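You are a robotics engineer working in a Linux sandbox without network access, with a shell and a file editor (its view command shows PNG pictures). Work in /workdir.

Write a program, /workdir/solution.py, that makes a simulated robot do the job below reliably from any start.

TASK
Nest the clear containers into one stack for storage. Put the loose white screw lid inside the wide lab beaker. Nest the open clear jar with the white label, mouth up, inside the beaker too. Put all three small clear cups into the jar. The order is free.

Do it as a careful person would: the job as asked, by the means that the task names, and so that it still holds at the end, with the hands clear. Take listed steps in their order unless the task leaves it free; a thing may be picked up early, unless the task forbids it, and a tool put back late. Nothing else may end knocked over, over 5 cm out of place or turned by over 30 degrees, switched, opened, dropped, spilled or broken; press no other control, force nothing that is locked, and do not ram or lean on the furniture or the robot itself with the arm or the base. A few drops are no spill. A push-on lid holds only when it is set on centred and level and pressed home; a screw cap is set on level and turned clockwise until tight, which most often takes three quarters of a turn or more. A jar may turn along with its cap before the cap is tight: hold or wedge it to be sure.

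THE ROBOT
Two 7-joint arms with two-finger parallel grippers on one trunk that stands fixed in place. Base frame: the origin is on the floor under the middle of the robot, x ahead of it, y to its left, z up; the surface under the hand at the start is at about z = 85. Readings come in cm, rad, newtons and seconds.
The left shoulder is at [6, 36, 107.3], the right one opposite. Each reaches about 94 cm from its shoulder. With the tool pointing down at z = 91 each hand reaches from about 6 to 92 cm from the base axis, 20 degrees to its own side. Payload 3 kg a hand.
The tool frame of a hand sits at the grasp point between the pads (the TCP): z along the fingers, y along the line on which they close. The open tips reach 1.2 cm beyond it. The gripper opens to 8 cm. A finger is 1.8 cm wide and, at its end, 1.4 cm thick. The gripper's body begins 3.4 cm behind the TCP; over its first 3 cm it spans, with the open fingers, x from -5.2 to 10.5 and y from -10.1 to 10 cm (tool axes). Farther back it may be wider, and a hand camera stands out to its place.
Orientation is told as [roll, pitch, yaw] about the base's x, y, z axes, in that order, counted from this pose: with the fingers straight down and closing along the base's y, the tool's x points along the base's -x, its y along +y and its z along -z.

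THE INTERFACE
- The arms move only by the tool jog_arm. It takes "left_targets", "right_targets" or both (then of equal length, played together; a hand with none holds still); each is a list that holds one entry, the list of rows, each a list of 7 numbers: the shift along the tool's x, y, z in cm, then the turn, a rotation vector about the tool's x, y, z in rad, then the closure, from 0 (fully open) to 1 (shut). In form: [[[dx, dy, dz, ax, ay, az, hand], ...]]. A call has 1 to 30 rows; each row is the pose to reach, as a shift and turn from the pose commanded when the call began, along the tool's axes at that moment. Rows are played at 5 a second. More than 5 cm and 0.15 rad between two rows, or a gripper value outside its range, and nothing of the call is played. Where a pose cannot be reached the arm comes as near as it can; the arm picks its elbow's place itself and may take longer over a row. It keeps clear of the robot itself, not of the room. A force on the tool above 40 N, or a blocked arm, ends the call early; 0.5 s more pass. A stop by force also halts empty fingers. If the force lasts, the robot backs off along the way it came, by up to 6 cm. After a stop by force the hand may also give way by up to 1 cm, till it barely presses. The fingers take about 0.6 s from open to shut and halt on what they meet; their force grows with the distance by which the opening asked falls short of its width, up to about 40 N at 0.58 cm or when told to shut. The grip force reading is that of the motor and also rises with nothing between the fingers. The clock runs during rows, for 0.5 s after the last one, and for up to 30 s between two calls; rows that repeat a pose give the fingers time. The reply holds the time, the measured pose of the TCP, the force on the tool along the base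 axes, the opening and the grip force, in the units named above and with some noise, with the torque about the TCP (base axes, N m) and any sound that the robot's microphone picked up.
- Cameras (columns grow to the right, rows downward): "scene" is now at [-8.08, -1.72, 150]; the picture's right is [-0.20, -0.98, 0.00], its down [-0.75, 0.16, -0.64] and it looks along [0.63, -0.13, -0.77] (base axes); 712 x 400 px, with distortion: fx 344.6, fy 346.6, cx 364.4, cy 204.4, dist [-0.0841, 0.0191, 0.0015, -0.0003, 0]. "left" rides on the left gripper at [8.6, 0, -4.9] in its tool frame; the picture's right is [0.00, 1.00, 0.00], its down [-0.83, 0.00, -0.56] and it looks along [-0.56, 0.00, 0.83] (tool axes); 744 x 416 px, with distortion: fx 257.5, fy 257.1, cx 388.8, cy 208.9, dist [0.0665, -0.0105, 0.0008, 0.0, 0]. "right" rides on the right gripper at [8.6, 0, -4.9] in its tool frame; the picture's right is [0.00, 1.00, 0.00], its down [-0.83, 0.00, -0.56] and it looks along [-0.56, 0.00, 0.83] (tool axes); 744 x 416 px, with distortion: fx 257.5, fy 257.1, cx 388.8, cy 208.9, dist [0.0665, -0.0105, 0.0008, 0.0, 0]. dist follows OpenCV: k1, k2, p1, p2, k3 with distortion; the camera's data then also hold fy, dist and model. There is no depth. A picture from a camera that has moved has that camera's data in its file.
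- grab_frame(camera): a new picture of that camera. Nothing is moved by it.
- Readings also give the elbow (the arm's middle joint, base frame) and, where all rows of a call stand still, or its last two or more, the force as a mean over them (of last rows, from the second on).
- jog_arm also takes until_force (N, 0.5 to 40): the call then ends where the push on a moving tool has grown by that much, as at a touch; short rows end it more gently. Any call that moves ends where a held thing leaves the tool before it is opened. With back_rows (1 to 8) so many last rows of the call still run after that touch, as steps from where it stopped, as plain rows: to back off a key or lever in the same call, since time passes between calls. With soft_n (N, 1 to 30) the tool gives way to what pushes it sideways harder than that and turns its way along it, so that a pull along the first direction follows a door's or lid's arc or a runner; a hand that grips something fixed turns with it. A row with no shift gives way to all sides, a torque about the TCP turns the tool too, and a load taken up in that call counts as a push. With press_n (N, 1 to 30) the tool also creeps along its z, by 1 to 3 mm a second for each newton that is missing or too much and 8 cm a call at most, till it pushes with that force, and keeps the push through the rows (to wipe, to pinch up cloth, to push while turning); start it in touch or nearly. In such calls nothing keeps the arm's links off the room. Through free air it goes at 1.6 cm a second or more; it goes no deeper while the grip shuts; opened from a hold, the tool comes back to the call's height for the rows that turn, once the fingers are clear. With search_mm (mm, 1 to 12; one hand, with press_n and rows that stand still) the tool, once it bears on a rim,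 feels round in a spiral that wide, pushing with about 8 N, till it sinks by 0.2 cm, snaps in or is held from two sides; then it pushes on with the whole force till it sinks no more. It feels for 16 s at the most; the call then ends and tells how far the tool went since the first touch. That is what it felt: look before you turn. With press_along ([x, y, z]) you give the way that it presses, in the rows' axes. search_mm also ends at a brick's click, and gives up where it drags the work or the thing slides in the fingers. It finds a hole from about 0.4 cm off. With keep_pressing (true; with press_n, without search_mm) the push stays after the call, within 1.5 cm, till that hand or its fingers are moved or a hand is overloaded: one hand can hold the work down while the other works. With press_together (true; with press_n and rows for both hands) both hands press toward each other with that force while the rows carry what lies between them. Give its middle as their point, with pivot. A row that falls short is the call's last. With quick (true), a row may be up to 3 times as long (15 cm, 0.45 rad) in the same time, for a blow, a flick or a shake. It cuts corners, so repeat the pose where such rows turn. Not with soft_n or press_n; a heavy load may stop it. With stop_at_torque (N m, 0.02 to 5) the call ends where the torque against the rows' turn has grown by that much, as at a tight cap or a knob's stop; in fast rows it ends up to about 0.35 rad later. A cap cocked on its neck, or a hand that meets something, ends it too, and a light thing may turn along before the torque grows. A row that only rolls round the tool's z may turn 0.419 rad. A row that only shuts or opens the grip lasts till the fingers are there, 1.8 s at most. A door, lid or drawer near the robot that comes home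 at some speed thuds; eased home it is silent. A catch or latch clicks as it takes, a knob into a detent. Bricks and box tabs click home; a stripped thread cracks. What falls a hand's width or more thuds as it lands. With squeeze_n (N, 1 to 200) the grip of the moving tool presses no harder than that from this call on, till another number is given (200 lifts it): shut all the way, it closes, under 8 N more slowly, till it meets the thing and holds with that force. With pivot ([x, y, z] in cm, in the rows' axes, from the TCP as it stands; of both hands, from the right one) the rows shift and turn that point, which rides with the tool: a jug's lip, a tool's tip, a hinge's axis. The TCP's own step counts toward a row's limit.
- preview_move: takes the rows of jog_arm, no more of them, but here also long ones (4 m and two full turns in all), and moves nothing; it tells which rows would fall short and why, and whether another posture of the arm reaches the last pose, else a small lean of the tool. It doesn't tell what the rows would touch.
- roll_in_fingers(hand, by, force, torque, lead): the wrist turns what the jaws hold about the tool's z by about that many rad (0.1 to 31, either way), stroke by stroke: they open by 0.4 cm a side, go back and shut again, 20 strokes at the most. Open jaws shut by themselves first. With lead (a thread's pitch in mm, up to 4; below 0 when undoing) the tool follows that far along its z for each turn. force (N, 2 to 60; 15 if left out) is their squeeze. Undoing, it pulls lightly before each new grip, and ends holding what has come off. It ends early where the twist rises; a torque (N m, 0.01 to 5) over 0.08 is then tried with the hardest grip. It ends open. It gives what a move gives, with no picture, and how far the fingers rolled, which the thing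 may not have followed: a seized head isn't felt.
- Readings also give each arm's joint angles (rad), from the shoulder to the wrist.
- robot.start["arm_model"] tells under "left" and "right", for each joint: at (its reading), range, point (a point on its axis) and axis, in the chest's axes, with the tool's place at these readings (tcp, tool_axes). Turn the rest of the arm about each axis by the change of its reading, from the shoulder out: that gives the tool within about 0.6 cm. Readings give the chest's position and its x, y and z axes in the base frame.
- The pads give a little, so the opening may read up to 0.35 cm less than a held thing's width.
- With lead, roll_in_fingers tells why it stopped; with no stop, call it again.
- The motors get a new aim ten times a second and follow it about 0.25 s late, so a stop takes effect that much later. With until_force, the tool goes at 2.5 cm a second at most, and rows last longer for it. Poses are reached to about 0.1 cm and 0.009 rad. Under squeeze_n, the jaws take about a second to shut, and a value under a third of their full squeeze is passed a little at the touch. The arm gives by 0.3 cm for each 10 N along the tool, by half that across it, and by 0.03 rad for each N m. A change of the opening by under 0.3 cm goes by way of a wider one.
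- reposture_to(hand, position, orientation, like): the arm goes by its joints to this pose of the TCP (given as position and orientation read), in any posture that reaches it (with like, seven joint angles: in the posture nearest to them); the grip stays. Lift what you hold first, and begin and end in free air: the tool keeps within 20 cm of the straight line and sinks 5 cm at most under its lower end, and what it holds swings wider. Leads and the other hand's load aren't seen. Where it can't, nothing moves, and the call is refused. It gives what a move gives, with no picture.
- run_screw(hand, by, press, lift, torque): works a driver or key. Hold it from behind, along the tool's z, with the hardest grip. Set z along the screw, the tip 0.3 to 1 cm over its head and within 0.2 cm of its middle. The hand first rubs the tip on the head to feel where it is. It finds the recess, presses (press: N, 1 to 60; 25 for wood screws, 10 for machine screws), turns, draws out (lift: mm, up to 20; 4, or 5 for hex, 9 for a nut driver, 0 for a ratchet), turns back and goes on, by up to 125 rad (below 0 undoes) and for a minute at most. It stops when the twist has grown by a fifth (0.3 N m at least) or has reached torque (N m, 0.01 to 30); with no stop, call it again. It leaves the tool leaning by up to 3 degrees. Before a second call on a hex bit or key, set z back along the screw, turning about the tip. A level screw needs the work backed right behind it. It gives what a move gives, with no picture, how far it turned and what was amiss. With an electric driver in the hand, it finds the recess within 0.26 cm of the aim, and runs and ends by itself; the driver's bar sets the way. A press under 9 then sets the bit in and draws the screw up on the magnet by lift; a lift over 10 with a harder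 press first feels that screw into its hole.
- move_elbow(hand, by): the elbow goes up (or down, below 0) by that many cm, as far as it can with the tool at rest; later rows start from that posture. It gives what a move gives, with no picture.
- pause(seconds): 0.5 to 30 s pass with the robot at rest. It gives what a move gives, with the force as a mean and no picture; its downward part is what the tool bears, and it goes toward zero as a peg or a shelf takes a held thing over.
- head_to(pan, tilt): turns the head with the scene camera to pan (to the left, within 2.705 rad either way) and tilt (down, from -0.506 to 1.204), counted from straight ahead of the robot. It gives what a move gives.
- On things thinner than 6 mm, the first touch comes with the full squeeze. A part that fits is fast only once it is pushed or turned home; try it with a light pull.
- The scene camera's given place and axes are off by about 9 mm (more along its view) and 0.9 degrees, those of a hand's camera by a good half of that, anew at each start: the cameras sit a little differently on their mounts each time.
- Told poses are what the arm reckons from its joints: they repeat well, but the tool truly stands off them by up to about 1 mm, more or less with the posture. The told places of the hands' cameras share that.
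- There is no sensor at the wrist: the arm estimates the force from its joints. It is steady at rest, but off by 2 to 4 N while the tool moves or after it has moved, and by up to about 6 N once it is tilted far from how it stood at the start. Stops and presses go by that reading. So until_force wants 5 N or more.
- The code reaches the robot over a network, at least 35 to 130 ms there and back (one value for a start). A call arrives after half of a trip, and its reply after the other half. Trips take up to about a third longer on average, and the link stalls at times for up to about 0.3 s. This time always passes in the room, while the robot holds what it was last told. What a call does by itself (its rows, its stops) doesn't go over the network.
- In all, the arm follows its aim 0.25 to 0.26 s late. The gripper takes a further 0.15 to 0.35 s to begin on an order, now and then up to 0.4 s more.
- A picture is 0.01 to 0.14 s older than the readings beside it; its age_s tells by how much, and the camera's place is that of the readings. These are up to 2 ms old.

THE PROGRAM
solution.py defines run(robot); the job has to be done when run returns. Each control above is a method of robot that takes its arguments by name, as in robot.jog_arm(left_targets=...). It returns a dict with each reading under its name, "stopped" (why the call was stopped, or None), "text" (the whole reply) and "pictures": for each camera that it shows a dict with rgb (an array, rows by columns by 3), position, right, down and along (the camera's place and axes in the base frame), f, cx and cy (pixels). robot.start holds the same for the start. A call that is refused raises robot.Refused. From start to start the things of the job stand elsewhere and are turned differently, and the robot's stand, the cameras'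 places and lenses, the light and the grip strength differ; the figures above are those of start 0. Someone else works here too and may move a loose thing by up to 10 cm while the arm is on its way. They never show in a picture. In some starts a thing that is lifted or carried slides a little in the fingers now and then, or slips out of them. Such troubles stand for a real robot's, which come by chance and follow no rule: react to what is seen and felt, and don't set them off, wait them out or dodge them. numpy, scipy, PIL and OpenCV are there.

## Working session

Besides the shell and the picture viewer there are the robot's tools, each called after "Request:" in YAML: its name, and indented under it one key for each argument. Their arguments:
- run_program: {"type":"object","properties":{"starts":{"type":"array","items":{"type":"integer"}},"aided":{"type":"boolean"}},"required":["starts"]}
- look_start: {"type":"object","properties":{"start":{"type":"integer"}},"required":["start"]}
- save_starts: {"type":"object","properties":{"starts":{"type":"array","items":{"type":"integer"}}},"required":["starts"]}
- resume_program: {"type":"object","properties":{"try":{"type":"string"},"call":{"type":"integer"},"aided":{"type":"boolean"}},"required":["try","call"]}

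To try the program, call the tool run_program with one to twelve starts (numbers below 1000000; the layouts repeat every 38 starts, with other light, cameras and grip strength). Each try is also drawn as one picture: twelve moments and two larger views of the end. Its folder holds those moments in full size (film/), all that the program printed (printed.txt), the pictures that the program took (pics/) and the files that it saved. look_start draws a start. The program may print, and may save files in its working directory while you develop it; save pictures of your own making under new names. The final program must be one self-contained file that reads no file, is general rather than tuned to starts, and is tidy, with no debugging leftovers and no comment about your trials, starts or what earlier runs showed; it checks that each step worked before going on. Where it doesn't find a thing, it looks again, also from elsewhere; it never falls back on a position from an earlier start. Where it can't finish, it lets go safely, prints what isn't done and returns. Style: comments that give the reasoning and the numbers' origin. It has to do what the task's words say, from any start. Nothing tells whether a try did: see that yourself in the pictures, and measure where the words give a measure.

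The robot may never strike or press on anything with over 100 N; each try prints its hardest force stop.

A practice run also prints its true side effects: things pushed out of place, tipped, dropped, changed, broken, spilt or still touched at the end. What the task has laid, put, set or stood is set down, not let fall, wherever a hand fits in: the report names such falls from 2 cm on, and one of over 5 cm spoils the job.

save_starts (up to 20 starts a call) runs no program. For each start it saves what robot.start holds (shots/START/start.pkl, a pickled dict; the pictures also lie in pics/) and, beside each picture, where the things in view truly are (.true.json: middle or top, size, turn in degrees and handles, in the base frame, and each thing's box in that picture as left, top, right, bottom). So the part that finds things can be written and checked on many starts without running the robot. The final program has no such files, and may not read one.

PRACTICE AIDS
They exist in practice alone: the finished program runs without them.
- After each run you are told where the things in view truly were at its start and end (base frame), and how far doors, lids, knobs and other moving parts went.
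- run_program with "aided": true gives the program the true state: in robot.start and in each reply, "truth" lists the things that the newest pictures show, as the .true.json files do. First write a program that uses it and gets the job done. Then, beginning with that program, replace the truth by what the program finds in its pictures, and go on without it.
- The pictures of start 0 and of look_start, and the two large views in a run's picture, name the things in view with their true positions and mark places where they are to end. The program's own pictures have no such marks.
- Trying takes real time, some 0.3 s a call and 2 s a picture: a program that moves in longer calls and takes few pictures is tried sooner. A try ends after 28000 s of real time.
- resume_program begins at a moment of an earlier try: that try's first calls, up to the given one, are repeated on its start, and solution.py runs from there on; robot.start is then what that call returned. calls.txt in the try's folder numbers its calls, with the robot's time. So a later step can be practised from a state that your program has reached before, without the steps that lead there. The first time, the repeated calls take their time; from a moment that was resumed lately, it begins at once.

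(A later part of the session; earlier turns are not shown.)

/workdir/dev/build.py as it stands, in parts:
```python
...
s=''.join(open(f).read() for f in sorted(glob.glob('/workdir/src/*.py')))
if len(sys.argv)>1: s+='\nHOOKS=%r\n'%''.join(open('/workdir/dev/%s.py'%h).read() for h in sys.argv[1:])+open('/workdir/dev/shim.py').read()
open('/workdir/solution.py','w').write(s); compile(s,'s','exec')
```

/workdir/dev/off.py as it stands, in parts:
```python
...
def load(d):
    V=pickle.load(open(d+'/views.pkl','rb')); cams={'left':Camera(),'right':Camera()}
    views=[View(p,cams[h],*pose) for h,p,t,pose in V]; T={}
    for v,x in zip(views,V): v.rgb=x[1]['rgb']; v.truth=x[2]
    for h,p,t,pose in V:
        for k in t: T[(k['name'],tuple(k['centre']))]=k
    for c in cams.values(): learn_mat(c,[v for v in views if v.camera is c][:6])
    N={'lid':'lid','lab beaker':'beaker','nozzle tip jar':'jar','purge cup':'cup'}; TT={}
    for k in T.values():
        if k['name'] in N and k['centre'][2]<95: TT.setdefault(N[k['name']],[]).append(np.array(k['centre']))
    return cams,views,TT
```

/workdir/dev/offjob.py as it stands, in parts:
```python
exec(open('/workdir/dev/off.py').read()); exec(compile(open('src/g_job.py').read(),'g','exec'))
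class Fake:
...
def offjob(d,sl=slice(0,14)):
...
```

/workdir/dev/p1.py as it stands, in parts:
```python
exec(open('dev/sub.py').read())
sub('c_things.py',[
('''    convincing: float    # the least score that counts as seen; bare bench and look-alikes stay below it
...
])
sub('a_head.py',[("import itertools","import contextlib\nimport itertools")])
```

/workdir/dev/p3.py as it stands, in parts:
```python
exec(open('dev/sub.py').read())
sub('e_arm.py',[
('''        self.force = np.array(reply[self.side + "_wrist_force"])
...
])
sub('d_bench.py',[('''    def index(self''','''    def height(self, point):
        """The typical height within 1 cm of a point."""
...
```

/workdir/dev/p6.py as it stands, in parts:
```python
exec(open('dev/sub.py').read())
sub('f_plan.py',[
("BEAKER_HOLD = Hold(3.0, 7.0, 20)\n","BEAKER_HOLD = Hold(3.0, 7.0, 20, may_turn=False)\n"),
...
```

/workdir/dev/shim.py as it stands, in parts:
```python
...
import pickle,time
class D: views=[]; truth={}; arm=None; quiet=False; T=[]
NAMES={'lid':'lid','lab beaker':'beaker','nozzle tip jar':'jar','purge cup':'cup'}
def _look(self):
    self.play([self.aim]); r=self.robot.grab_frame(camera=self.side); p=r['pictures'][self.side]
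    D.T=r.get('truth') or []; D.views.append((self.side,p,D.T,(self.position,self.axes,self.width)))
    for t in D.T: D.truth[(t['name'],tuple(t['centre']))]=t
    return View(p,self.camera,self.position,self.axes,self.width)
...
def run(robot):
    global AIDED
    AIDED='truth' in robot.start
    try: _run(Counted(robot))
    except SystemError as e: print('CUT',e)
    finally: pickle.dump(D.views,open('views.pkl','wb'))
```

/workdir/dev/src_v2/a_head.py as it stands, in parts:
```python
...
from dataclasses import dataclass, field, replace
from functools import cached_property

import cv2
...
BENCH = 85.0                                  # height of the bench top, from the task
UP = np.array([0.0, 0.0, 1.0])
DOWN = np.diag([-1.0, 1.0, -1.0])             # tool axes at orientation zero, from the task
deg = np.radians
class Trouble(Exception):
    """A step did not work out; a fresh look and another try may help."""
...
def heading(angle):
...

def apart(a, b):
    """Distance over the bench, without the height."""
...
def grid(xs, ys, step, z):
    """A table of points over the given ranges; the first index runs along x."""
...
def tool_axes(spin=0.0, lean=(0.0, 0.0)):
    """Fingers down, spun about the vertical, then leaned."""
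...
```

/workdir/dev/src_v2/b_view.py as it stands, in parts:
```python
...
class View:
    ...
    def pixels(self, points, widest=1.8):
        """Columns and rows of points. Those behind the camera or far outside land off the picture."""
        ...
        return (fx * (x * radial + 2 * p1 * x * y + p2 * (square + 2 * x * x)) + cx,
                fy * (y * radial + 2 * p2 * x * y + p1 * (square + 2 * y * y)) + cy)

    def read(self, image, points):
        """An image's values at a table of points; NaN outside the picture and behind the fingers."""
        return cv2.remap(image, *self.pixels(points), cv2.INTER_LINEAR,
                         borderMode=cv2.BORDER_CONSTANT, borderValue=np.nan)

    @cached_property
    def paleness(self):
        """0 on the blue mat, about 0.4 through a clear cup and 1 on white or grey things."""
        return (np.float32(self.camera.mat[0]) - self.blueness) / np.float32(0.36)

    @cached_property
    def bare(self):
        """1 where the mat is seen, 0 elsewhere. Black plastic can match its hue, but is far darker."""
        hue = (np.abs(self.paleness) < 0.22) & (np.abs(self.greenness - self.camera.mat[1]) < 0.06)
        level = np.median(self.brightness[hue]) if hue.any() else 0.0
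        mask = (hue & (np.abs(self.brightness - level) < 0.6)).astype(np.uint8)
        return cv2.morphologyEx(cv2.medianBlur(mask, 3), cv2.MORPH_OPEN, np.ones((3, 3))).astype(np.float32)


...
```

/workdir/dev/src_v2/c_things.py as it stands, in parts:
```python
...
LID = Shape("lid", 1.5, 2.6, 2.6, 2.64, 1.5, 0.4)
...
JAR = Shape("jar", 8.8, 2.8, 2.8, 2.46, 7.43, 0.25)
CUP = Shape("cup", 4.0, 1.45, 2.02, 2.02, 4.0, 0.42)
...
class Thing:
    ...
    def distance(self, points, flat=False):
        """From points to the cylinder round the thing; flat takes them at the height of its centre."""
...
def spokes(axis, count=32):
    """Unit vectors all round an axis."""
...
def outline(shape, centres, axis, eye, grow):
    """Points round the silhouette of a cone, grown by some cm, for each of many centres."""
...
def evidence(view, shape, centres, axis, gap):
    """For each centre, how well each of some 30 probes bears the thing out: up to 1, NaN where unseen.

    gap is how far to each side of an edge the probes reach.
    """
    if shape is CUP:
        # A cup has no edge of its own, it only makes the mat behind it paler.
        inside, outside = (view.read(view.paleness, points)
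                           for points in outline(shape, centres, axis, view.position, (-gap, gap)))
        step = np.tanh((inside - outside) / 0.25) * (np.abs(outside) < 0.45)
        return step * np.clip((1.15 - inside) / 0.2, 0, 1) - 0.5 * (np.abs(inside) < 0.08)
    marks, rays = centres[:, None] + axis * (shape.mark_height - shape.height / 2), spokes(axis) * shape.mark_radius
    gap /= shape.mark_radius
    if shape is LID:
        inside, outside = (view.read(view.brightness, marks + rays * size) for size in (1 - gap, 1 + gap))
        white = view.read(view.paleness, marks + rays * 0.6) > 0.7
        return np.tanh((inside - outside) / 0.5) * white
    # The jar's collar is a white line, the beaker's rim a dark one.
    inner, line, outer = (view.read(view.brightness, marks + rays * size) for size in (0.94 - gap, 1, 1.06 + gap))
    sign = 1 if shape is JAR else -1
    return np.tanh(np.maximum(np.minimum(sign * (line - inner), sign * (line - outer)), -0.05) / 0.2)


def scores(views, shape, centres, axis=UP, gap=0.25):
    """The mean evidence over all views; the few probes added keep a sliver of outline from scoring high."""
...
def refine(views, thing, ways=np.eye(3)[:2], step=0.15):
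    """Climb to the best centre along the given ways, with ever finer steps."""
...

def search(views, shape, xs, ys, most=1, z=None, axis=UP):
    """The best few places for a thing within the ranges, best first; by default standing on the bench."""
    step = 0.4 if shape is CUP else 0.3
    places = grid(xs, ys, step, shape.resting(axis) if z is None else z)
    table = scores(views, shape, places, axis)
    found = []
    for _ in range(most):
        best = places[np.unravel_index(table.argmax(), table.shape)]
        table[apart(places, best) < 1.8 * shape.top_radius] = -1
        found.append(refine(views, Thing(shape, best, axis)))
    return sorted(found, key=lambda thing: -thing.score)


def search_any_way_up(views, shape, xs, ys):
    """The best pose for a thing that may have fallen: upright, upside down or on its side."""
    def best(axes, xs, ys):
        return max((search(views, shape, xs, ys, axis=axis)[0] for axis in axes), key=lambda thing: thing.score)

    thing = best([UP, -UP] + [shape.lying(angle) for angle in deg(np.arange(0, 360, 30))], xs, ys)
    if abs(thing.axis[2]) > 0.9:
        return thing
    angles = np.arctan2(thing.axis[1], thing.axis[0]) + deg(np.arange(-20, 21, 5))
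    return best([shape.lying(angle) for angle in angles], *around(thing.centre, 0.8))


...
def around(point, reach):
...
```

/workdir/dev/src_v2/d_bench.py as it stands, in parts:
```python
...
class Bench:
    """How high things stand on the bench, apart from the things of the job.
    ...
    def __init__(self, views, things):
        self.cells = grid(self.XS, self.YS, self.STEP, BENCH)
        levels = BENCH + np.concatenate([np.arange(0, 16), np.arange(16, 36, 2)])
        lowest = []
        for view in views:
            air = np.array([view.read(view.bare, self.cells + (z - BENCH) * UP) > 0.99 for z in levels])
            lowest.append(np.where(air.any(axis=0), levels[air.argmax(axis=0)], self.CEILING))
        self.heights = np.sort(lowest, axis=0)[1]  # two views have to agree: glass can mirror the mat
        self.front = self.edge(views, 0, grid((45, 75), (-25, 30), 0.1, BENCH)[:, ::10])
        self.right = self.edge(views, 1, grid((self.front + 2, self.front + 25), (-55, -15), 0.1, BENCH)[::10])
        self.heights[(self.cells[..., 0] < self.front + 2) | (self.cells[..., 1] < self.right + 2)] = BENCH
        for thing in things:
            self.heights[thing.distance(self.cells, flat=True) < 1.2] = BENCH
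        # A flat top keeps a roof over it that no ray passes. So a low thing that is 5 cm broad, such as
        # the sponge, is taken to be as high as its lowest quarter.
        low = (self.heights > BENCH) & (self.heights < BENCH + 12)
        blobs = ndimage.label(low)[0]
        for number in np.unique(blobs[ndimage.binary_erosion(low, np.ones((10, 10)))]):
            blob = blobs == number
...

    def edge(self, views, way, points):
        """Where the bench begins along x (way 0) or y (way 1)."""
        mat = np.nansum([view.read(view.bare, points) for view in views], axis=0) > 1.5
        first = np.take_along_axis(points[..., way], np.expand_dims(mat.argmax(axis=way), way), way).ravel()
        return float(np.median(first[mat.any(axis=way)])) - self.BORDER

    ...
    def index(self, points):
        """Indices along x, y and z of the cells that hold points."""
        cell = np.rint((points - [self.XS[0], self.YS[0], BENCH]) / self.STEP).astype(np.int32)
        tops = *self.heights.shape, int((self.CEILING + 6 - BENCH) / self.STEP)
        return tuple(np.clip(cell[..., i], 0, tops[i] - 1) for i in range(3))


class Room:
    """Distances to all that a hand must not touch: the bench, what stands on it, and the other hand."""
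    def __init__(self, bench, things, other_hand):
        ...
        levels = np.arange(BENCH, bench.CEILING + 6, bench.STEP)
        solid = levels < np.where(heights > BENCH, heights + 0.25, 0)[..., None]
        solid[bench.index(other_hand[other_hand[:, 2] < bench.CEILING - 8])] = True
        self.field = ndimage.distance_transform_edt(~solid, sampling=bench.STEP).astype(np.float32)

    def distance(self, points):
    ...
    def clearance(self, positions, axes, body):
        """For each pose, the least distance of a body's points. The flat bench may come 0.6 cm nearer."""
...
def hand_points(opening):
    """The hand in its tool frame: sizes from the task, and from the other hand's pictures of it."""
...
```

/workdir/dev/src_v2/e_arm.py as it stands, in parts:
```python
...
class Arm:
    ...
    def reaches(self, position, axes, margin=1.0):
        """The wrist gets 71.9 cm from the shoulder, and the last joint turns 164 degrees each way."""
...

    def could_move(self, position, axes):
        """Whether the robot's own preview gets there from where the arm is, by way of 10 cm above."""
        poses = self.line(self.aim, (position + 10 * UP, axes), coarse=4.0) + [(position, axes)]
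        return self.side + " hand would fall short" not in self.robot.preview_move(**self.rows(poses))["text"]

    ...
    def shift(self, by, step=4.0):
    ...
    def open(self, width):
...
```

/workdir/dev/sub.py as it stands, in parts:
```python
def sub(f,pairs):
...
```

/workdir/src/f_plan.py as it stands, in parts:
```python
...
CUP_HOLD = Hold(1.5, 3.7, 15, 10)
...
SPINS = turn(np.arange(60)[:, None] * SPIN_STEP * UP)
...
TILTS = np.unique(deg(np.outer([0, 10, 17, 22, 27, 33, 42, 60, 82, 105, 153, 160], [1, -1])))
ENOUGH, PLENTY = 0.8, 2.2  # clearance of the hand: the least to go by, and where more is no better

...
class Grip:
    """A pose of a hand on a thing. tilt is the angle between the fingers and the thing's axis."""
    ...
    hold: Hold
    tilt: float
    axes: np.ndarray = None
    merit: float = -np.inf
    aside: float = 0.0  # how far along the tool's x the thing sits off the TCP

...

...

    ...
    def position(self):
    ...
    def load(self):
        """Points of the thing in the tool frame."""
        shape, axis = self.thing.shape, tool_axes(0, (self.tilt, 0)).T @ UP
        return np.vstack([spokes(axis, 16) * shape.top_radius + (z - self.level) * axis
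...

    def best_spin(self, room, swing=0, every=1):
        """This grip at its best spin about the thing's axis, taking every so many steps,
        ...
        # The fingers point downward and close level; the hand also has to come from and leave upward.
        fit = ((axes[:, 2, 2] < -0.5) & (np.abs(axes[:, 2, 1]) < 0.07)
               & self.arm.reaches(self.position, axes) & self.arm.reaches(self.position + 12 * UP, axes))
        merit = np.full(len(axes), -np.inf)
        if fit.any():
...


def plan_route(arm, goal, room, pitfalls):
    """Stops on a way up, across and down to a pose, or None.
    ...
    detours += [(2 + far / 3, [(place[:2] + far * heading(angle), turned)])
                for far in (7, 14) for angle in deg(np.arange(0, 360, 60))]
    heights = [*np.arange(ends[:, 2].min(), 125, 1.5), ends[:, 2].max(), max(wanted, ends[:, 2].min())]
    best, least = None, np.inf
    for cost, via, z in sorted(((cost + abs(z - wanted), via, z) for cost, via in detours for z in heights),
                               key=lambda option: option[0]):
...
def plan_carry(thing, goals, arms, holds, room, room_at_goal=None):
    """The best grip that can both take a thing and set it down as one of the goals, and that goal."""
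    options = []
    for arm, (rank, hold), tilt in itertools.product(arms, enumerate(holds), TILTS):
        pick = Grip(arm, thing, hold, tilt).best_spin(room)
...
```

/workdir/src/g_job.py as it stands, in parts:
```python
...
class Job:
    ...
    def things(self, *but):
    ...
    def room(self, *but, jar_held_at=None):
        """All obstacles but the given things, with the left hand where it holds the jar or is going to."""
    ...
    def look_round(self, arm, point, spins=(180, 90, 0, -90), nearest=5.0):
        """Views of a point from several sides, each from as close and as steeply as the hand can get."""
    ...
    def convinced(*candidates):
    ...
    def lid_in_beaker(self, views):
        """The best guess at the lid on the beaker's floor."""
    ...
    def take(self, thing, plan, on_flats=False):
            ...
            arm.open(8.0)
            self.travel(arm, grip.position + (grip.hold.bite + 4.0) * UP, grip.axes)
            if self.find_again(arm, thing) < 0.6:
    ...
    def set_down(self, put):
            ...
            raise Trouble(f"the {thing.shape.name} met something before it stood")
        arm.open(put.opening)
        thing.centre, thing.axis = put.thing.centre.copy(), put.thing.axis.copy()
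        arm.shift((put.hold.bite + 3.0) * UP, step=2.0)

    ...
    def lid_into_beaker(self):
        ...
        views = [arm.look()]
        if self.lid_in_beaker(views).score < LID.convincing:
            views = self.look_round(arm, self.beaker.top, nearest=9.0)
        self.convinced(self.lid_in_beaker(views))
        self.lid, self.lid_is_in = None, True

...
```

```bash
cd /workdir; cat > dev/p7.py <<'E'
exec(open('dev/sub.py').read())
sub('d_bench.py',[
("""        solid = levels < np.where(heights > BENCH, heights + 0.25, 0)[..., None]
        solid[bench.index(other_hand[other_hand[:, 2] < bench.CEILING - 8])] = True
        self.field = ndimage.distance_transform_edt(~solid, sampling=bench.STEP).astype(np.float32)
""","""        air = (levels[:, None, None] >= np.where(heights > BENCH, heights + 0.25, 0)).astype(np.uint8)
        air[bench.index(other_hand[other_hand[:, 2] < bench.CEILING - 8])] = 0
        # Squared distances within each level, then across the levels as far as any plan asks: 11 cm.
        within = np.array([np.minimum(cv2.distanceTransform(level, cv2.DIST_L2, cv2.DIST_MASK_PRECISE), 99) ** 2
                           for level in air])
        least = within.copy()
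        for by in range(1, int(11 / bench.STEP) + 1):
            np.minimum(least[by:], within[:-by] + by ** 2, out=least[by:])
            np.minimum(least[:-by], within[by:] + by ** 2, out=least[:-by])
        self.field = np.sqrt(least) * bench.STEP
"""),
('''        """Indices along x, y and z of the cells that hold points."""''','''        """Indices along z, x and y of the cells that hold points."""'''),
("for i in range(3))\n\n\nclass Room","for i in (2, 0, 1))\n\n\nclass Room"),
("""        lowest = []
        for view in views:
            air = np.array([view.read(view.bare, self.cells + (z - BENCH) * UP) > 0.99 for z in levels])
""","""        lowest, masks = [], [(view, view.bare()) for view in views]
        for view, bare in masks:
            air = np.array([view.read(bare, self.cells + (z - BENCH) * UP) > 0.99 for z in levels])
"""),
("self.edge(views, 0,","self.edge(masks, 0,"),("self.edge(views, 1,","self.edge(masks, 1,"),
("    def edge(self, views, way, points):","    def edge(self, masks, way, points):"),
("[view.read(view.bare, points) for view in views]","[view.read(bare, points) for view, bare in masks]"),
])
sub('b_view.py',[
('''    @cached_property
    def paleness(self):
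        """0 on the blue mat, about 0.4 through a clear cup and 1 on white or grey things."""
        return (np.float32(self.camera.mat[0]) - self.blueness) / np.float32(0.36)

    @cached_property
    def bare(self):''','''    def paleness(self, points=None):
        """0 on the blue mat, about 0.4 through a clear cup and 1 on white or grey things; at points or all over."""
        blueness = self.blueness if points is None else self.read(self.blueness, points)
        return (np.float32(self.camera.mat[0]) - blueness) / np.float32(0.36)

    def bare(self):'''),
("np.abs(self.paleness) < 0.22","np.abs(self.paleness()) < 0.22"),
])
sub('c_things.py',[
("""        inside, outside = (view.read(view.paleness, points)
                           for points in outline(shape, centres, axis, view.position, (-gap, gap)))
""","""        inside, outside = map(view.paleness, outline(shape, centres, axis, view.position, (-gap, gap)))
"""),
("view.read(view.paleness, marks + rays * 0.6)","view.paleness(marks + rays * 0.6)"),
])
sub('a_head.py',[("from functools import cached_property\n","")])
E
python3 dev/p7.py
python3 - <<'E'
s=open('/workdir/dev/shim.py').read()
s=s.replace("D.views.append((self.side,p,D.T,(self.position,self.axes,self.width)))","pickle.dump((self.side,p,D.T,(self.position,self.axes,self.width)),VF); VF.flush()")
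s=s.replace("class D:","VF=open('views.pkl','wb')\nclass D:")
s=s.replace("    finally: pickle.dump(D.views,open('views.pkl','wb'))","    finally: import resource; print('mem',resource.getrusage(resource.RUSAGE_SELF).ru_maxrss//1024)")
open('/workdir/dev/shim.py','w').write(s)
s=open('/workdir/dev/off.py').read()
s=s.replace("    V=pickle.load(open(d+'/views.pkl','rb')); cams","    f=open(d+'/views.pkl','rb'); V=[]\n    try:\n        while 1:\n            x=pickle.load(f); V+=x if isinstance(x,list) else [x]\n    except EOFError: pass\n    cams")
open('/workdir/dev/off.py','w').write(s)
E
cat > dev/t24.py <<'E'
exec(open('/workdir/dev/offjob.py').read())
import pickle
j,views=offjob('runs/'+sys.argv[1],slice(0,14) if len(sys.argv)<3 else slice(-14,None))
for t in j.things(): print(t.shape.name,t.centre.round(1),round(t.score,2))
t0=time.time(); r=j.room(); print('room',time.time()-t0,r.field.dtype)
air=r.field>0; ref=ndimage.distance_transform_edt(air,sampling=.5); print('maxdiff',np.abs(np.minimum(ref,11)-np.minimum(r.field,11)).max()); del ref
H=j.bench.heights
img=np.clip((H-85)*12,0,255).astype(np.uint8)[::-1,::-1]
img=cv2.applyColorMap(cv2.resize(img,None,fx=4,fy=4,interpolation=cv2.INTER_NEAREST),cv2.COLORMAP_JET)
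def px(p): return (int((62-p[1])*8),int((112-p[0])*8))
for t in j.things(): cv2.circle(img,px(t.centre),int(t.shape.top_radius*8),(255,255,255),1)
cv2.imwrite('v/h.png',img[:480])
cup=max(j.cups,key=lambda c:c.centre[0]); room=j.room(cup); print('cup',cup.centre.round(1))
for a in j.arms:
      for tilt in deg([0,10,17,22,27,33,42,50,-10,-17,-22,-27,-33,-42,-50]):
        g=Grip(a,cup,CUP_HOLD,tilt); axes=SPINS@tool_axes(0,(tilt,0))
        r0=a.reaches(g.position,axes); r1=a.reaches(g.position+12*UP,axes)
        cl=a.clearance(room,g.position,axes,hand_points(g.opening+.4))
        if r0.any(): print(a.side,'%3.0f'%np.degrees(tilt),'reach',r0.sum(),r1.sum(),'clear max %.1f'%cl.max(),'both %.1f'%(cl[r0].max()),'%.1f'%(cl[r0&r1].max() if (r0&r1).any() else -9),'spin',6*np.where(r0,cl,-9).argmax())
E
python3 dev/t24.py 076_start11
```

```text
lid [61.  -8.1 85.8] 0.79
beaker [64.7 19.9 89.8] 0.73
jar [77.1  6.9 89.4] 0.76
cup [71.1 -5.3 87. ] 0.85
cup [ 85.2 -22.4  87. ] 0.77
cup [58.4  0.3 87. ] 0.74
room 0.19100213050842285 float32
maxdiff 8.764446466358322e-07
cup [ 85.2 -22.4  87. ]
right  10 reach 27 20 clear max 1.0 both 1.0 0.0 spin 300
right  17 reach 28 24 clear max 0.5 both 0.5 0.5 spin 300
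right  22 reach 28 25 clear max 0.0 both 0.0 0.0 spin 0
right  27 reach 28 26 clear max 0.0 both 0.0 0.0 spin 0
right  33 reach 28 26 clear max 0.0 both 0.0 0.0 spin 0
right  42 reach 28 27 clear max 0.0 both 0.0 0.0 spin 0
right  50 reach 28 27 clear max -0.6 both -0.6 -0.6 spin 0
right -10 reach 17 13 clear max 0.9 both 0.0 0.0 spin 114
right -17 reach 18 15 clear max 0.0 both 0.0 0.0 spin 108
right -22 reach 18 15 clear max 0.0 both 0.0 0.0 spin 108
right -27 reach 18 16 clear max 0.0 both 0.0 0.0 spin 108
right -33 reach 18 16 clear max 0.5 both 0.5 0.5 spin 198
right -42 reach 18 17 clear max 0.0 both 0.0 0.0 spin 108
right -50 reach 18 17 clear max 0.0 both 0.0 0.0 spin 108
```

View /workdir/v/h.png

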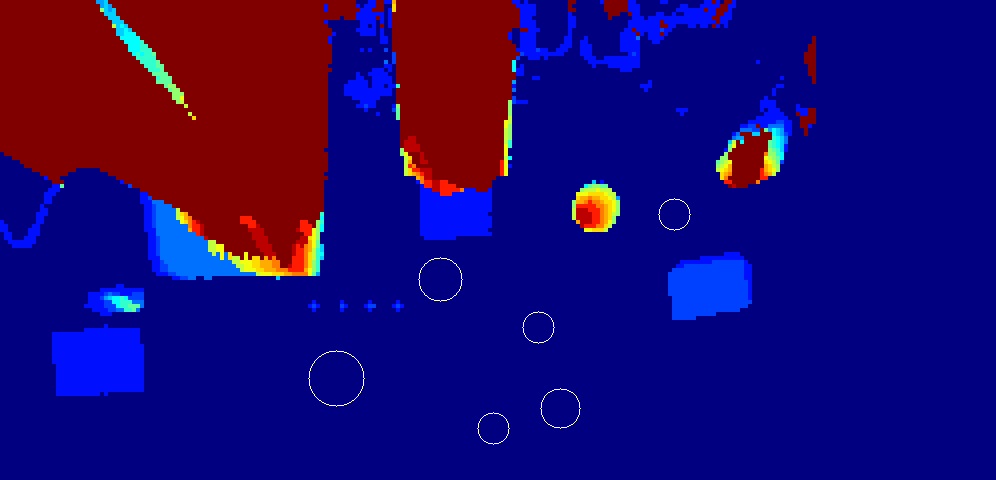

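```bash
cd /workdir; cat > dev/t25.py <<'E'
exec(open('/workdir/dev/offjob.py').read())
j,views=offjob('runs/076_start11'); pickle.dump((j.bench.heights,j.bench.front,j.bench.right),open('dev/bench11.pkl','wb'))
cup=max(j.cups,key=lambda c:c.centre[0]); room=j.room(cup); a=j.right
for op in (5.9,5.2):
 for roll in (0,-4,4,-8,8):
  out=[]
  for tilt in (-42,-37,-33,-27,-22,-17,-13,-10,-6,0,6,10,13,17,22):
        g=Grip(a,cup,CUP_HOLD,deg(tilt)); axes=SPINS@tool_axes(0,deg([tilt,roll]))
        cl=a.clearance(room,g.position,axes,hand_points(op))
        r=[np.where(a.reaches(g.position+h*UP,axes,m),cl,-9) for h,m in((12,1),(6,1),(6,.4))]
        if r[2].max()>0.6: out.append('t%d s%d %.1f/%.1f/%.1f'%(tilt,6*r[2].argmax(),*[max(x.max(),0) for x in r]))
  print(op,roll,'; '.join(out))
E
python3 dev/t25.py
```

```text
5.9 0 t6 s306 0.0/1.4/1.4; t10 s300 0.0/1.0/1.0; t13 s300 0.5/0.7/0.7
5.9 -4 t-10 s90 0.0/0.5/1.0; t-6 s78 0.0/0.7/1.1; t0 s78 0.0/1.0/1.0; t6 s84 0.9/0.9/0.9
5.9 4 t0 s306 0.0/1.1/1.1; t6 s306 1.1/1.1/1.1; t10 s294 0.7/0.7/0.7; t13 s294 0.7/0.7/0.7
5.9 -8 t-10 s84 0.7/0.9/0.9; t-6 s84 0.9/0.9/0.9; t0 s84 0.7/0.7/0.7; t6 s84 0.7/0.7/0.7
5.9 8 t0 s306 1.0/1.0/1.0
5.2 0 t6 s306 0.0/1.4/1.4; t10 s300 0.0/1.0/1.0; t13 s300 0.5/0.7/0.7
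5.2 -4 t-10 s90 0.0/0.5/1.0; t-6 s78 0.0/1.1/1.1; t0 s96 0.0/1.1/1.1; t6 s96 0.9/1.1/1.1
5.2 4 t0 s312 0.0/1.4/1.4; t6 s300 1.1/1.1/1.1; t10 s300 1.1/1.1/1.1; t13 s300 0.9/0.9/0.9
5.2 -8 t-13 s102 0.7/0.7/0.7; t-10 s84 0.7/0.9/0.9; t-6 s78 1.1/1.1/1.1; t0 s78 1.0/1.0/1.0; t6 s96 1.0/1.0/1.0; t10 s96 1.0/1.0/1.0; t13 s96 0.7/0.7/0.7
5.2 8 t-6 s294 0.7/0.7/0.7; t0 s312 1.2/1.2/1.2; t6 s300 1.0/1.0/1.0; t10 s300 1.0/1.0/1.0; t13 s300 0.7/0.7/0.7
```

```bash
cd /workdir; grep -n "find_again" runs/076_start18/trace.txt | tail -7 | cut -c1-130; grep -n "find_again" runs/076_start40/trace.txt | sed -n 7,12p | cut -c1-130; ls runs/076_start18/pics | grep left.png | tail -12 | tr '\n' ' '; echo; ls runs/076_start40/pics | grep png | tr '\n' ' ' | cut -c600-1100; echo; grep -n "left the tool" -B12 runs/076_start41/trace.txt | cut -c1-140
```

```text
367:430 r 76.96 -12.01 94.07 s150 l-0,-0 w7.99 f2,1,-0 e-16 _look<find_again<take 
426:496 l 69.51 -5.92 98.92 s-0 l-0,0 w7.99 f-1,1,1 e10 shift<find_again<take 
427:497 l 69.51 -5.92 98.92 s-0 l-0,0 w7.99 f-2,1,1 e10 _look<find_again<take 
436:509 l 68.73 -5.92 98.93 s-0 l-0,0 w7.99 f0,-0,0 e11 shift<find_again<take 
437:510 l 68.73 -5.93 98.93 s-0 l-0,0 w7.99 f0,-0,0 e11 _look<find_again<take 
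447:522 l 74.39 19.95 105.54 s-0 l-0,0 w4.46 f-1,-1,-2 e5 shift<find_again<take_to_beaker 
448:523 l 74.39 19.95 105.54 s-0 l-0,0 w4.46 f-1,-1,-1 e5 _look<find_again<take_to_beaker 
201:264 r 58.09 -19.28 92.53 s36 l49,34 w8.00 f-1,2,2 e7 shift<find_again<take 
202:265 r 58.08 -19.29 92.52 s36 l49,34 w8.00 f-2,3,2 e7 _look<find_again<take 
203:267 r 58.13 -19.24 100.60 s36 l49,34 w8.00 f-2,3,1 e-1 shift<find_again<take 
204:268 r 58.11 -19.28 100.55 s36 l49,34 w8.00 f-2,3,1 e-1 _look<find_again<take 
258:345 r 58.20 -19.26 92.50 s36 l49,34 w8.00 f-2,2,2 e8 shift<find_again<take 
259:346 r 58.20 -19.26 92.50 s36 l49,34 w8.00 f-2,2,2 e8 _look<find_again<take 
190_left.png 543_left.png 556_left.png 564_left.png 570_left.png 584_left.png 587_left.png 590_left.png 594_left.png 597_left.png 600_left.png 603_left.png 
ight.png 242_right.png 245_right.png 260_left.png 269_left.png 275_left.png 286_left.png 301_right.png 304_right.png 312_left.png 315_left.png 318_left.png 322_left.png 325_left.png 328_left.png 331_left.png 337_right.png 341_right.png 344_right.png 347_right.png 350_right.png 353_right.png 356_right.png 365_right.png 368_right.png 371_right.png 386_right.png 389_right.png 397_left.png 400_left.png 403_left.png 407_left.png 410_left.png 413_left.png 416_left.png 422_right.png 425_right.png 428_ri

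186-243 r 73.42 -29.88 92.31 s-30 l20,-11 w5.49 f-0,1,-0 e-3 open<take<relocate 
187-244 r 73.24 -29.87 89.03 s-30 l20,-11 w5.49 f-2,-0,1 e-3 move_exactly<take<relocate 
188-245 r 73.27 -29.92 88.97 s-30 l20,-11 w5.49 f-1,-1,0 e-3 move_exactly<take<relocate 
189-246 r 73.38 -29.99 89.10 s-30 l20,-11 w5.49 f-1,-0,-0 e-3 move_exactly<take<relocate 
190-247 r 73.36 -29.96 86.91 s-30 l20,-11 w5.49 f-1,-1,-0 e-2 feel<take<relocate 
191-248 r 73.23 -29.89 86.79 s-30 l20,-11 w5.49 f1,-1,-0 e-2 move_exactly<take<relocate 
192-249 r 73.31 -29.96 86.79 s-30 l20,-11 w5.49 f-2,-1,-0 e-2 move_exactly<take<relocate 
193-250 r 73.33 -30.04 86.95 s-30 l20,-11 w5.49 f-1,1,0 e-2 move_exactly<take<relocate 
194-251 r 73.34 -30.02 86.82 s-30 l20,-11 w5.49 f0,-0,-1 e-2 move_exactly<take<relocate 
195-252 r 73.34 -30.02 86.83 s-30 l20,-11 w3.70 f0,-1,0 e-2 shut<take<relocate 
196-253 r 73.33 -30.03 87.63 s-30 l20,-11 w3.70 f-0,0,0 e-3 shift<take<relocate 
197-255 r 73.33 -29.91 89.81 s-30 l20,-11 w3.70 f-1,0,0 e-3 travel<bring<relocate 
198:256 r 72.41 -31.35 89.83 s7 l14,-8 w1.68 f-2,1,2 e-8 travel<bring<relocate stopped in row 7 (right hand): the held thing left the tool;
```

View /workdir/runs/076_start40/pics/301_right.png

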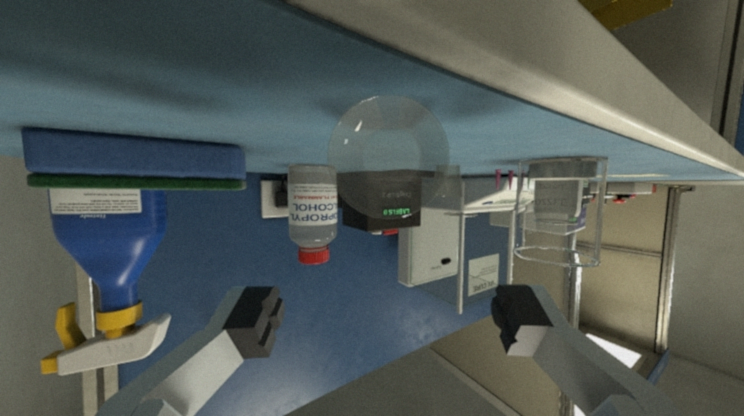

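```bash
cd /workdir; cat > dev/t26.py <<'E'
exec(open('/workdir/dev/offjob.py').read())
j,views=offjob('runs/076_start18')
I=[i for i,v in enumerate(views) if abs(v.told[0][2]-103.8)<1 and v.camera is j.left.camera and i>50]
ims=[]
for i in I[:2]:
    v=views[i]; J=[t for t in v.truth if t['name']=='nozzle tip jar'][0]
    S=search([v],JAR,*around(np.array(J['centre']),1.5),3); print(i,J['centre'],[(s.centre.round(2),round(s.score,2)) for s in S[:1]], 'at truth',refine([v],Thing(JAR,np.array(J['centre'])),step=0.08))
    im=cv2.resize(v.rgb[...,::-1],None,fx=2,fy=2)
    for c,col in((np.array(J['centre']),(0,255,0)),(S[0].centre,(0,0,255))):
        for x,y in zip(*v.pixels(Thing(JAR,c).mark+spokes(UP)*JAR.mark_radius)): cv2.circle(im,(int(2*x),int(2*y)),1,col,-1)
    ims.append(im[330:832,520:1040])
cv2.imwrite('v/a.png',np.hstack(ims))
for d in('076_start16','076_start38'):
    j,views=offjob('runs/'+d); k=[i for i,v in enumerate(views) if i>20 and any(t['name']=='lid' and apart(np.array(t['centre']),j.beaker.centre)<1 and t['centre'][2]<87 for t in v.truth)][0]
    print(d,k,[(views[i].position.round().tolist(),round(j.lid_in_beaker([views[i]]).score,2)) for i in range(k-1,k+6)],'4:',round(j.lid_in_beaker(views[k+1:k+5]).score,2),'empty',[round(j.lid_in_beaker([v]).score,2) for v in views[:14]])
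E
python3 dev/t26.py
```

```text
Traceback (most recent call last):
  File "/workdir/dev/t26.py", line 12, in <module>
    cv2.imwrite('v/a.png',np.hstack(ims))
                          ~~~~~~~~~^^^^^
ValueError: need at least one array to concatenate
```

View /workdir/v/a.png

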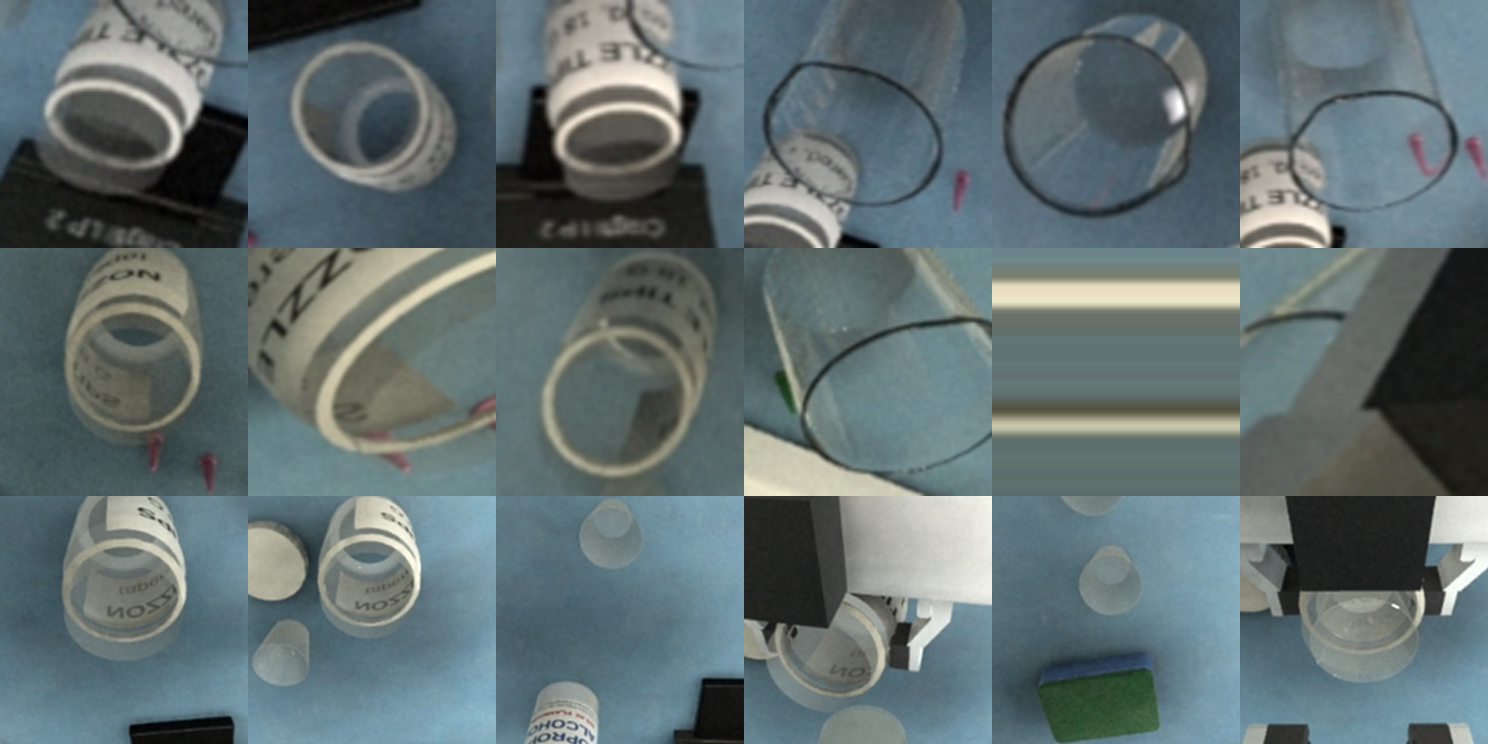

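```bash
cd /workdir; sed -i 's/^I=\[.*/I=[i for i,v in enumerate(views) if v.camera is j.left.camera and i>50]/' dev/t26.py; python3 dev/t26.py
```

```text
51 [75.4, 20.1, 91.3] [(array([75.57, 20.66, 89.4 ]), 0.15)] at truth Thing(shape=Shape(name='jar', height=8.8, foot_radius=2.8, top_radius=2.8, mark_radius=2.46, mark_height=7.43, convincing=0.25), centre=array([75.32, 20.1 , 91.3 ]), axis=array([0., 0., 1.]), score=0.5546541715923109)
52 [75.4, 20.1, 91.3] [(array([75.46, 20.44, 89.4 ]), 0.09)] at truth Thing(shape=Shape(name='jar', height=8.8, foot_radius=2.8, top_radius=2.8, mark_radius=2.46, mark_height=7.43, convincing=0.25), centre=array([75.28, 20.04, 91.3 ]), axis=array([0., 0., 1.]), score=0.49291680988512543)
076_start16 22 [([64.0, 11.0, 103.0], 0.15), ([64.0, 11.0, 106.0], 0.33), ([81.0, 6.0, 109.0], 0.32), ([72.0, 16.0, 109.0], 0.47), ([63.0, 7.0, 109.0], 0.39), ([47.0, 34.0, 120.0], 0.55), ([46.0, -6.0, 120.0], 0.61)] 4: 0.44 empty [0.0, 0.0, 0.02, 0.03, 0.0, 0.18, 0.1, 0.0, -0.0, 0.0, 0.0, 0.0, 0.21, 0.03]
076_start38 41 [([56.0, 4.0, 103.0], 0.09), ([56.0, 4.0, 106.0], 0.39), ([73.0, 3.0, 108.0], 0.3), ([65.0, 12.0, 108.0], 0.42), ([56.0, 4.0, 108.0], 0.41), ([50.0, 30.0, 120.0], 0.63), ([49.0, -10.0, 119.0], 0.6)] 4: 0.44 empty [0.0, 0.0, 0.01, 0.01, 0.12, 0.23, 0.0, 0.03, 0.06, 0.0, 0.0, 0.0, 0.48, 0.0]
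```

View /workdir/v/a.png

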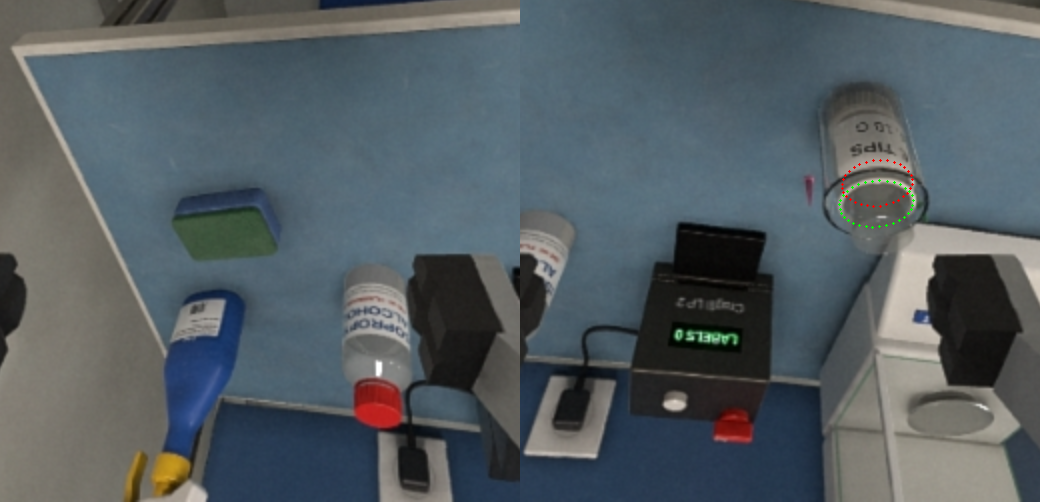

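```bash
cd /workdir; sed -i 's/^I=\[.*/I=[i for i,v in enumerate(views) if v.camera is j.left.camera and apart(v.told[0],np.array([60.5,-6]))<2.5 and v.told[0][2]<106 and i>35]; print(I,len(views))/; /^for d in(/,$d' dev/t26.py; python3 dev/t26.py | cut -c1-120,250-400
```

```text
[47, 48] 64
47 [69.6, -6.0, 89.4] [(array([69.66, -6.  , 89.4 ]), 0.49)] at truth Thing(shape=Shape(name='jar', height=8.8, foot_rad., 0., 1.]), score=0.4906530882182874)
48 [69.6, -6.0, 89.4] [(array([69.64, -6.02, 89.4 ]), 0.4)] at truth Thing(shape=Shape(name='jar', height=8.8, foot_radi, 0., 1.]), score=0.4192304360239129)
```

View /workdir/v/a.png

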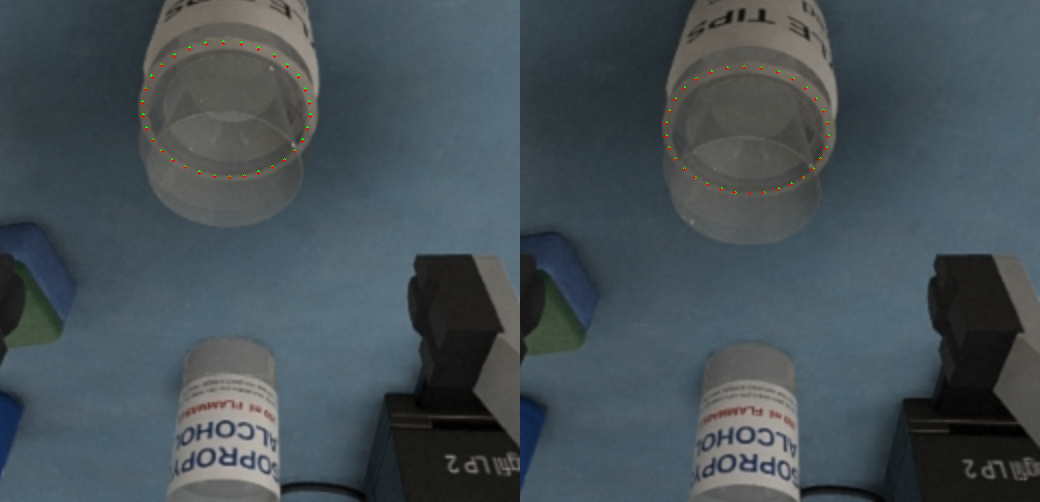

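```bash
cd /workdir; cat > dev/t27.py <<'E'
exec(open('/workdir/dev/offjob.py').read())
j,views=offjob('runs/076_start18'); v=views[47]
def trial():
    bad=0
    for dx in np.arange(0,.3,.05):
        for dy in np.arange(0,.3,.05):
            s=search([v],JAR,*around(np.array([69.42+dx,-6+dy]),1.5),1,89.36)[0]
            if apart(s.centre,[69.6,-6])>.3: bad+=1; last=s
    print('bad',bad,'of 36',(last.centre.round(2),round(last.score,2)) if bad else '')
trial()
src=open('src/c_things.py').read().replace("step = 0.4 if shape is CUP else 0.3","step = 0.4 if shape is CUP else 0.3 if xs[1]-xs[0]>4 else 0.12")
i=src.index('def search('); exec(src[i:src.index('def search_any')]); trial()
P=grid((68,71),(-6,-6),0.1,89.36); print(scores([v],JAR,P).ravel().round(2))
E
python3 dev/t27.py
```

```text
bad 5 of 36 (array([68.71, -5.88, 89.36]), 0.35)
bad 0 of 36 
[ 0.07  0.02  0.05  0.06  0.07  0.1   0.17  0.23  0.17  0.07  0.01 -0.02
  0.    0.03  0.09  0.24  0.43  0.49  0.4   0.17  0.08  0.04 -0.02 -0.03
 -0.03 -0.04 -0.05 -0.06 -0.02 -0.01 -0.02]
```

```bash
cd /workdir; cat > dev/p8.py <<'E'
exec(open('dev/sub.py').read())
sub('c_things.py',[
("    step = 0.4 if shape is CUP else 0.3\n",
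 "    # The score of a thin line peaks within 0.15 cm, which a single close view must not step over.\n"
 "    step = 0.4 if shape is CUP else 0.3 if xs[1] - xs[0] > 4 else 0.12\n")])
sub('f_plan.py',[
("ENOUGH, PLENTY =","FINE_TILTS = deg(np.arange(-42, 43, 3))\nENOUGH, PLENTY ="),
("    tilt: float\n    axes","    tilt: float\n    roll: float = 0.0       # sideways lean; a cup's taper allows 8 degrees\n"
 "    headroom: float = 12.0  # how far the hand has to be able to rise from there\n    axes"),
("    aside: float = 0.0  # how far","    aside: float = 0.0      # how far"),
("tool_axes(0, (self.tilt, 0))","tool_axes(0, (self.tilt, self.roll))"),
("""        fit = ((axes[:, 2, 2] < -0.5) & (np.abs(axes[:, 2, 1]) < 0.07)
               & self.arm.reaches(self.position, axes) & self.arm.reaches(self.position + 12 * UP, axes))
""","""        fit = ((axes[:, 2, 2] < -0.5) & (np.abs(axes[:, 2, 1]) < 0.07 + abs(self.roll))
               & self.arm.reaches(self.position, axes) & self.arm.reaches(self.position + self.headroom * UP, axes))
"""),
("""                for far in (7, 14) for angle in deg(np.arange(0, 360, 60))]
""","""                for far in (7, 14) for angle in deg(np.arange(0, 360, 60))]
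    detours += [(12, [(end[:2] + 9 * heading(angle), axes)])  # straight out of a tight place, or into it
                for end, axes in (start, goal) for angle in deg(np.arange(90, 271, 30))]
"""),
(("    options = []\n    for arm, (rank, hold), tilt in",None),
'''    rolls = deg([0, 5, -5]) if thing.shape is CUP and thing.upright else [0.0]
    usual, tight = itertools.product(TILTS, [0.0], [12.0]), itertools.product(FINE_TILTS, rolls, [6.0])
    for ways in usual, tight:
        options = []
        for arm, (rank, hold), way in itertools.product(arms, enumerate(holds), ways):
            pick = Grip(arm, thing, hold, *way).best_spin(room)
            if pick and pick.axes[2, 2] < -0.7:  # leaned by over 45 degrees, its camera would not see the mat
                for goal in goals:
                    put = replace(pick, thing=goal).best_spin(room_at_goal or room)
                    options.append((pick.merit + put.merit - rank, pick, put))
        for merit, pick, put in sorted(options, key=lambda option: -option[0])[:12]:
            if merit > -np.inf and all(grip.arm.could_move(grip.position, grip.axes, min(grip.headroom, 10))
                                       for grip in (pick, put)):
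                return pick, put.thing
    return None, None


'''),
])
sub('e_arm.py',[
("    def could_move(self, position, axes):","    def could_move(self, position, axes, rise=10.0):"),
("by way of 10 cm above.","by way of a place above."),
("(position + 10 * UP, axes), coarse=4.0)","(position + rise * UP, axes), coarse=4.0)"),
])
sub('g_job.py',[
("""        if self.lid_in_beaker(views).score < LID.convincing:
            views = self.look_round(arm, self.beaker.top, nearest=9.0)
        self.convinced(self.lid_in_beaker(views))
""","""        dimly = 0.7 * LID.convincing  # from so close, the beaker's rim and wall hide part of its edge
        if self.lid_in_beaker(views).score < dimly:
            views = self.look_round(arm, self.beaker.top, nearest=9.0)
        if self.lid_in_beaker(views).score < dimly:
            raise Trouble("the lid is not to be seen in the beaker")
"""),
("""        arm.open(put.opening)
        thing.centre""","""        arm.shift(0.2 * UP)  # takes the push off, so that the fingers don't dip as they part
        arm.open(put.opening)
        thing.centre"""),
("grip.position + (grip.hold.bite + 4.0) * UP, grip.axes)","grip.position + (grip.hold.bite + 4.0 + 2 * (not thing.upright)) * UP, grip.axes)"),
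])
E
python3 dev/p8.py
cat > dev/t28.py <<'E'
exec(open('/workdir/dev/offjob.py').read())
sx,sy=map(float,sys.argv[1:3])
b=Bench.__new__(Bench); b.cells=grid(b.XS,b.YS,b.STEP,BENCH); H,b.front,b.right=pickle.load(open('dev/bench11.pkl','rb'))
b.heights=np.roll(H,(int(sx*2),int(sy*2)),(0,1)); b.heights[:30]=BENCH; b.heights[:,:30]=BENCH; b.front+=sx; b.right+=sy
j=Job(Fake()); j.bench=b; room=j.room(); goals=[Thing(CUP,np.array([b.front+8,y,87.])) for y in(-20,0)]
print('shift',sx,sy,'cols y=-38..+2 step 2.5')
for x in np.arange(87.5,74,-2.5):
    row=''
    for y in np.arange(-38,3,2.5):
        cup=Thing(CUP,np.array([x+sx,y+sy,87.]))
        if room.distance(cup.centre)<3.5: row+='#'; continue
        p,g=plan_carry(cup,goals,j.arms,[CUP_HOLD],room)
        if not p: row+='X'; continue
        a=p.arm; a.grip=None; a.width=8; a.aim=(a.home,DOWN); r1=plan_route(a,(p.position+5.5*UP,p.axes),room,[])
        a.grip=p; a.width=3.7; a.aim=(p.position+.8*UP,p.axes); put=replace(p,thing=g).best_spin(room); r2=plan_route(a,(put.position+1.6*UP,put.axes),room,[]); a.grip=None; a.aim=(a.home,DOWN)
        row+='R' if not r1 else 'r' if not r2 else '.' if p.headroom>10 else 't'
    print(x,row,flush=True)
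E
(OMP_NUM_THREADS=1 timeout 500 python3 dev/t28.py 0 0 > v/m0.txt 2>&1 &  OMP_NUM_THREADS=1 timeout 500 python3 dev/t28.py 10 5 > v/m1.txt 2>&1; wait); cat v/m0.txt v/m1.txt
```

```text
shift 0.0 0.0 cols y=-38..+2 step 2.5
87.5 .####.tt#####XX##
85.0 ....X..t#####XX##
82.5 ...####.t####.X##
80.0 ..######.......##
77.5 ..######.........
75.0 ..######.........
shift 10.0 5.0 cols y=-38..+2 step 2.5
87.5 X####XXX#####XX##
85.0 ....XXXX#####XX##
82.5 ...####.X####XX##
80.0 ..######t....X.##
77.5 ..######.........
75.0 ..######t........
```

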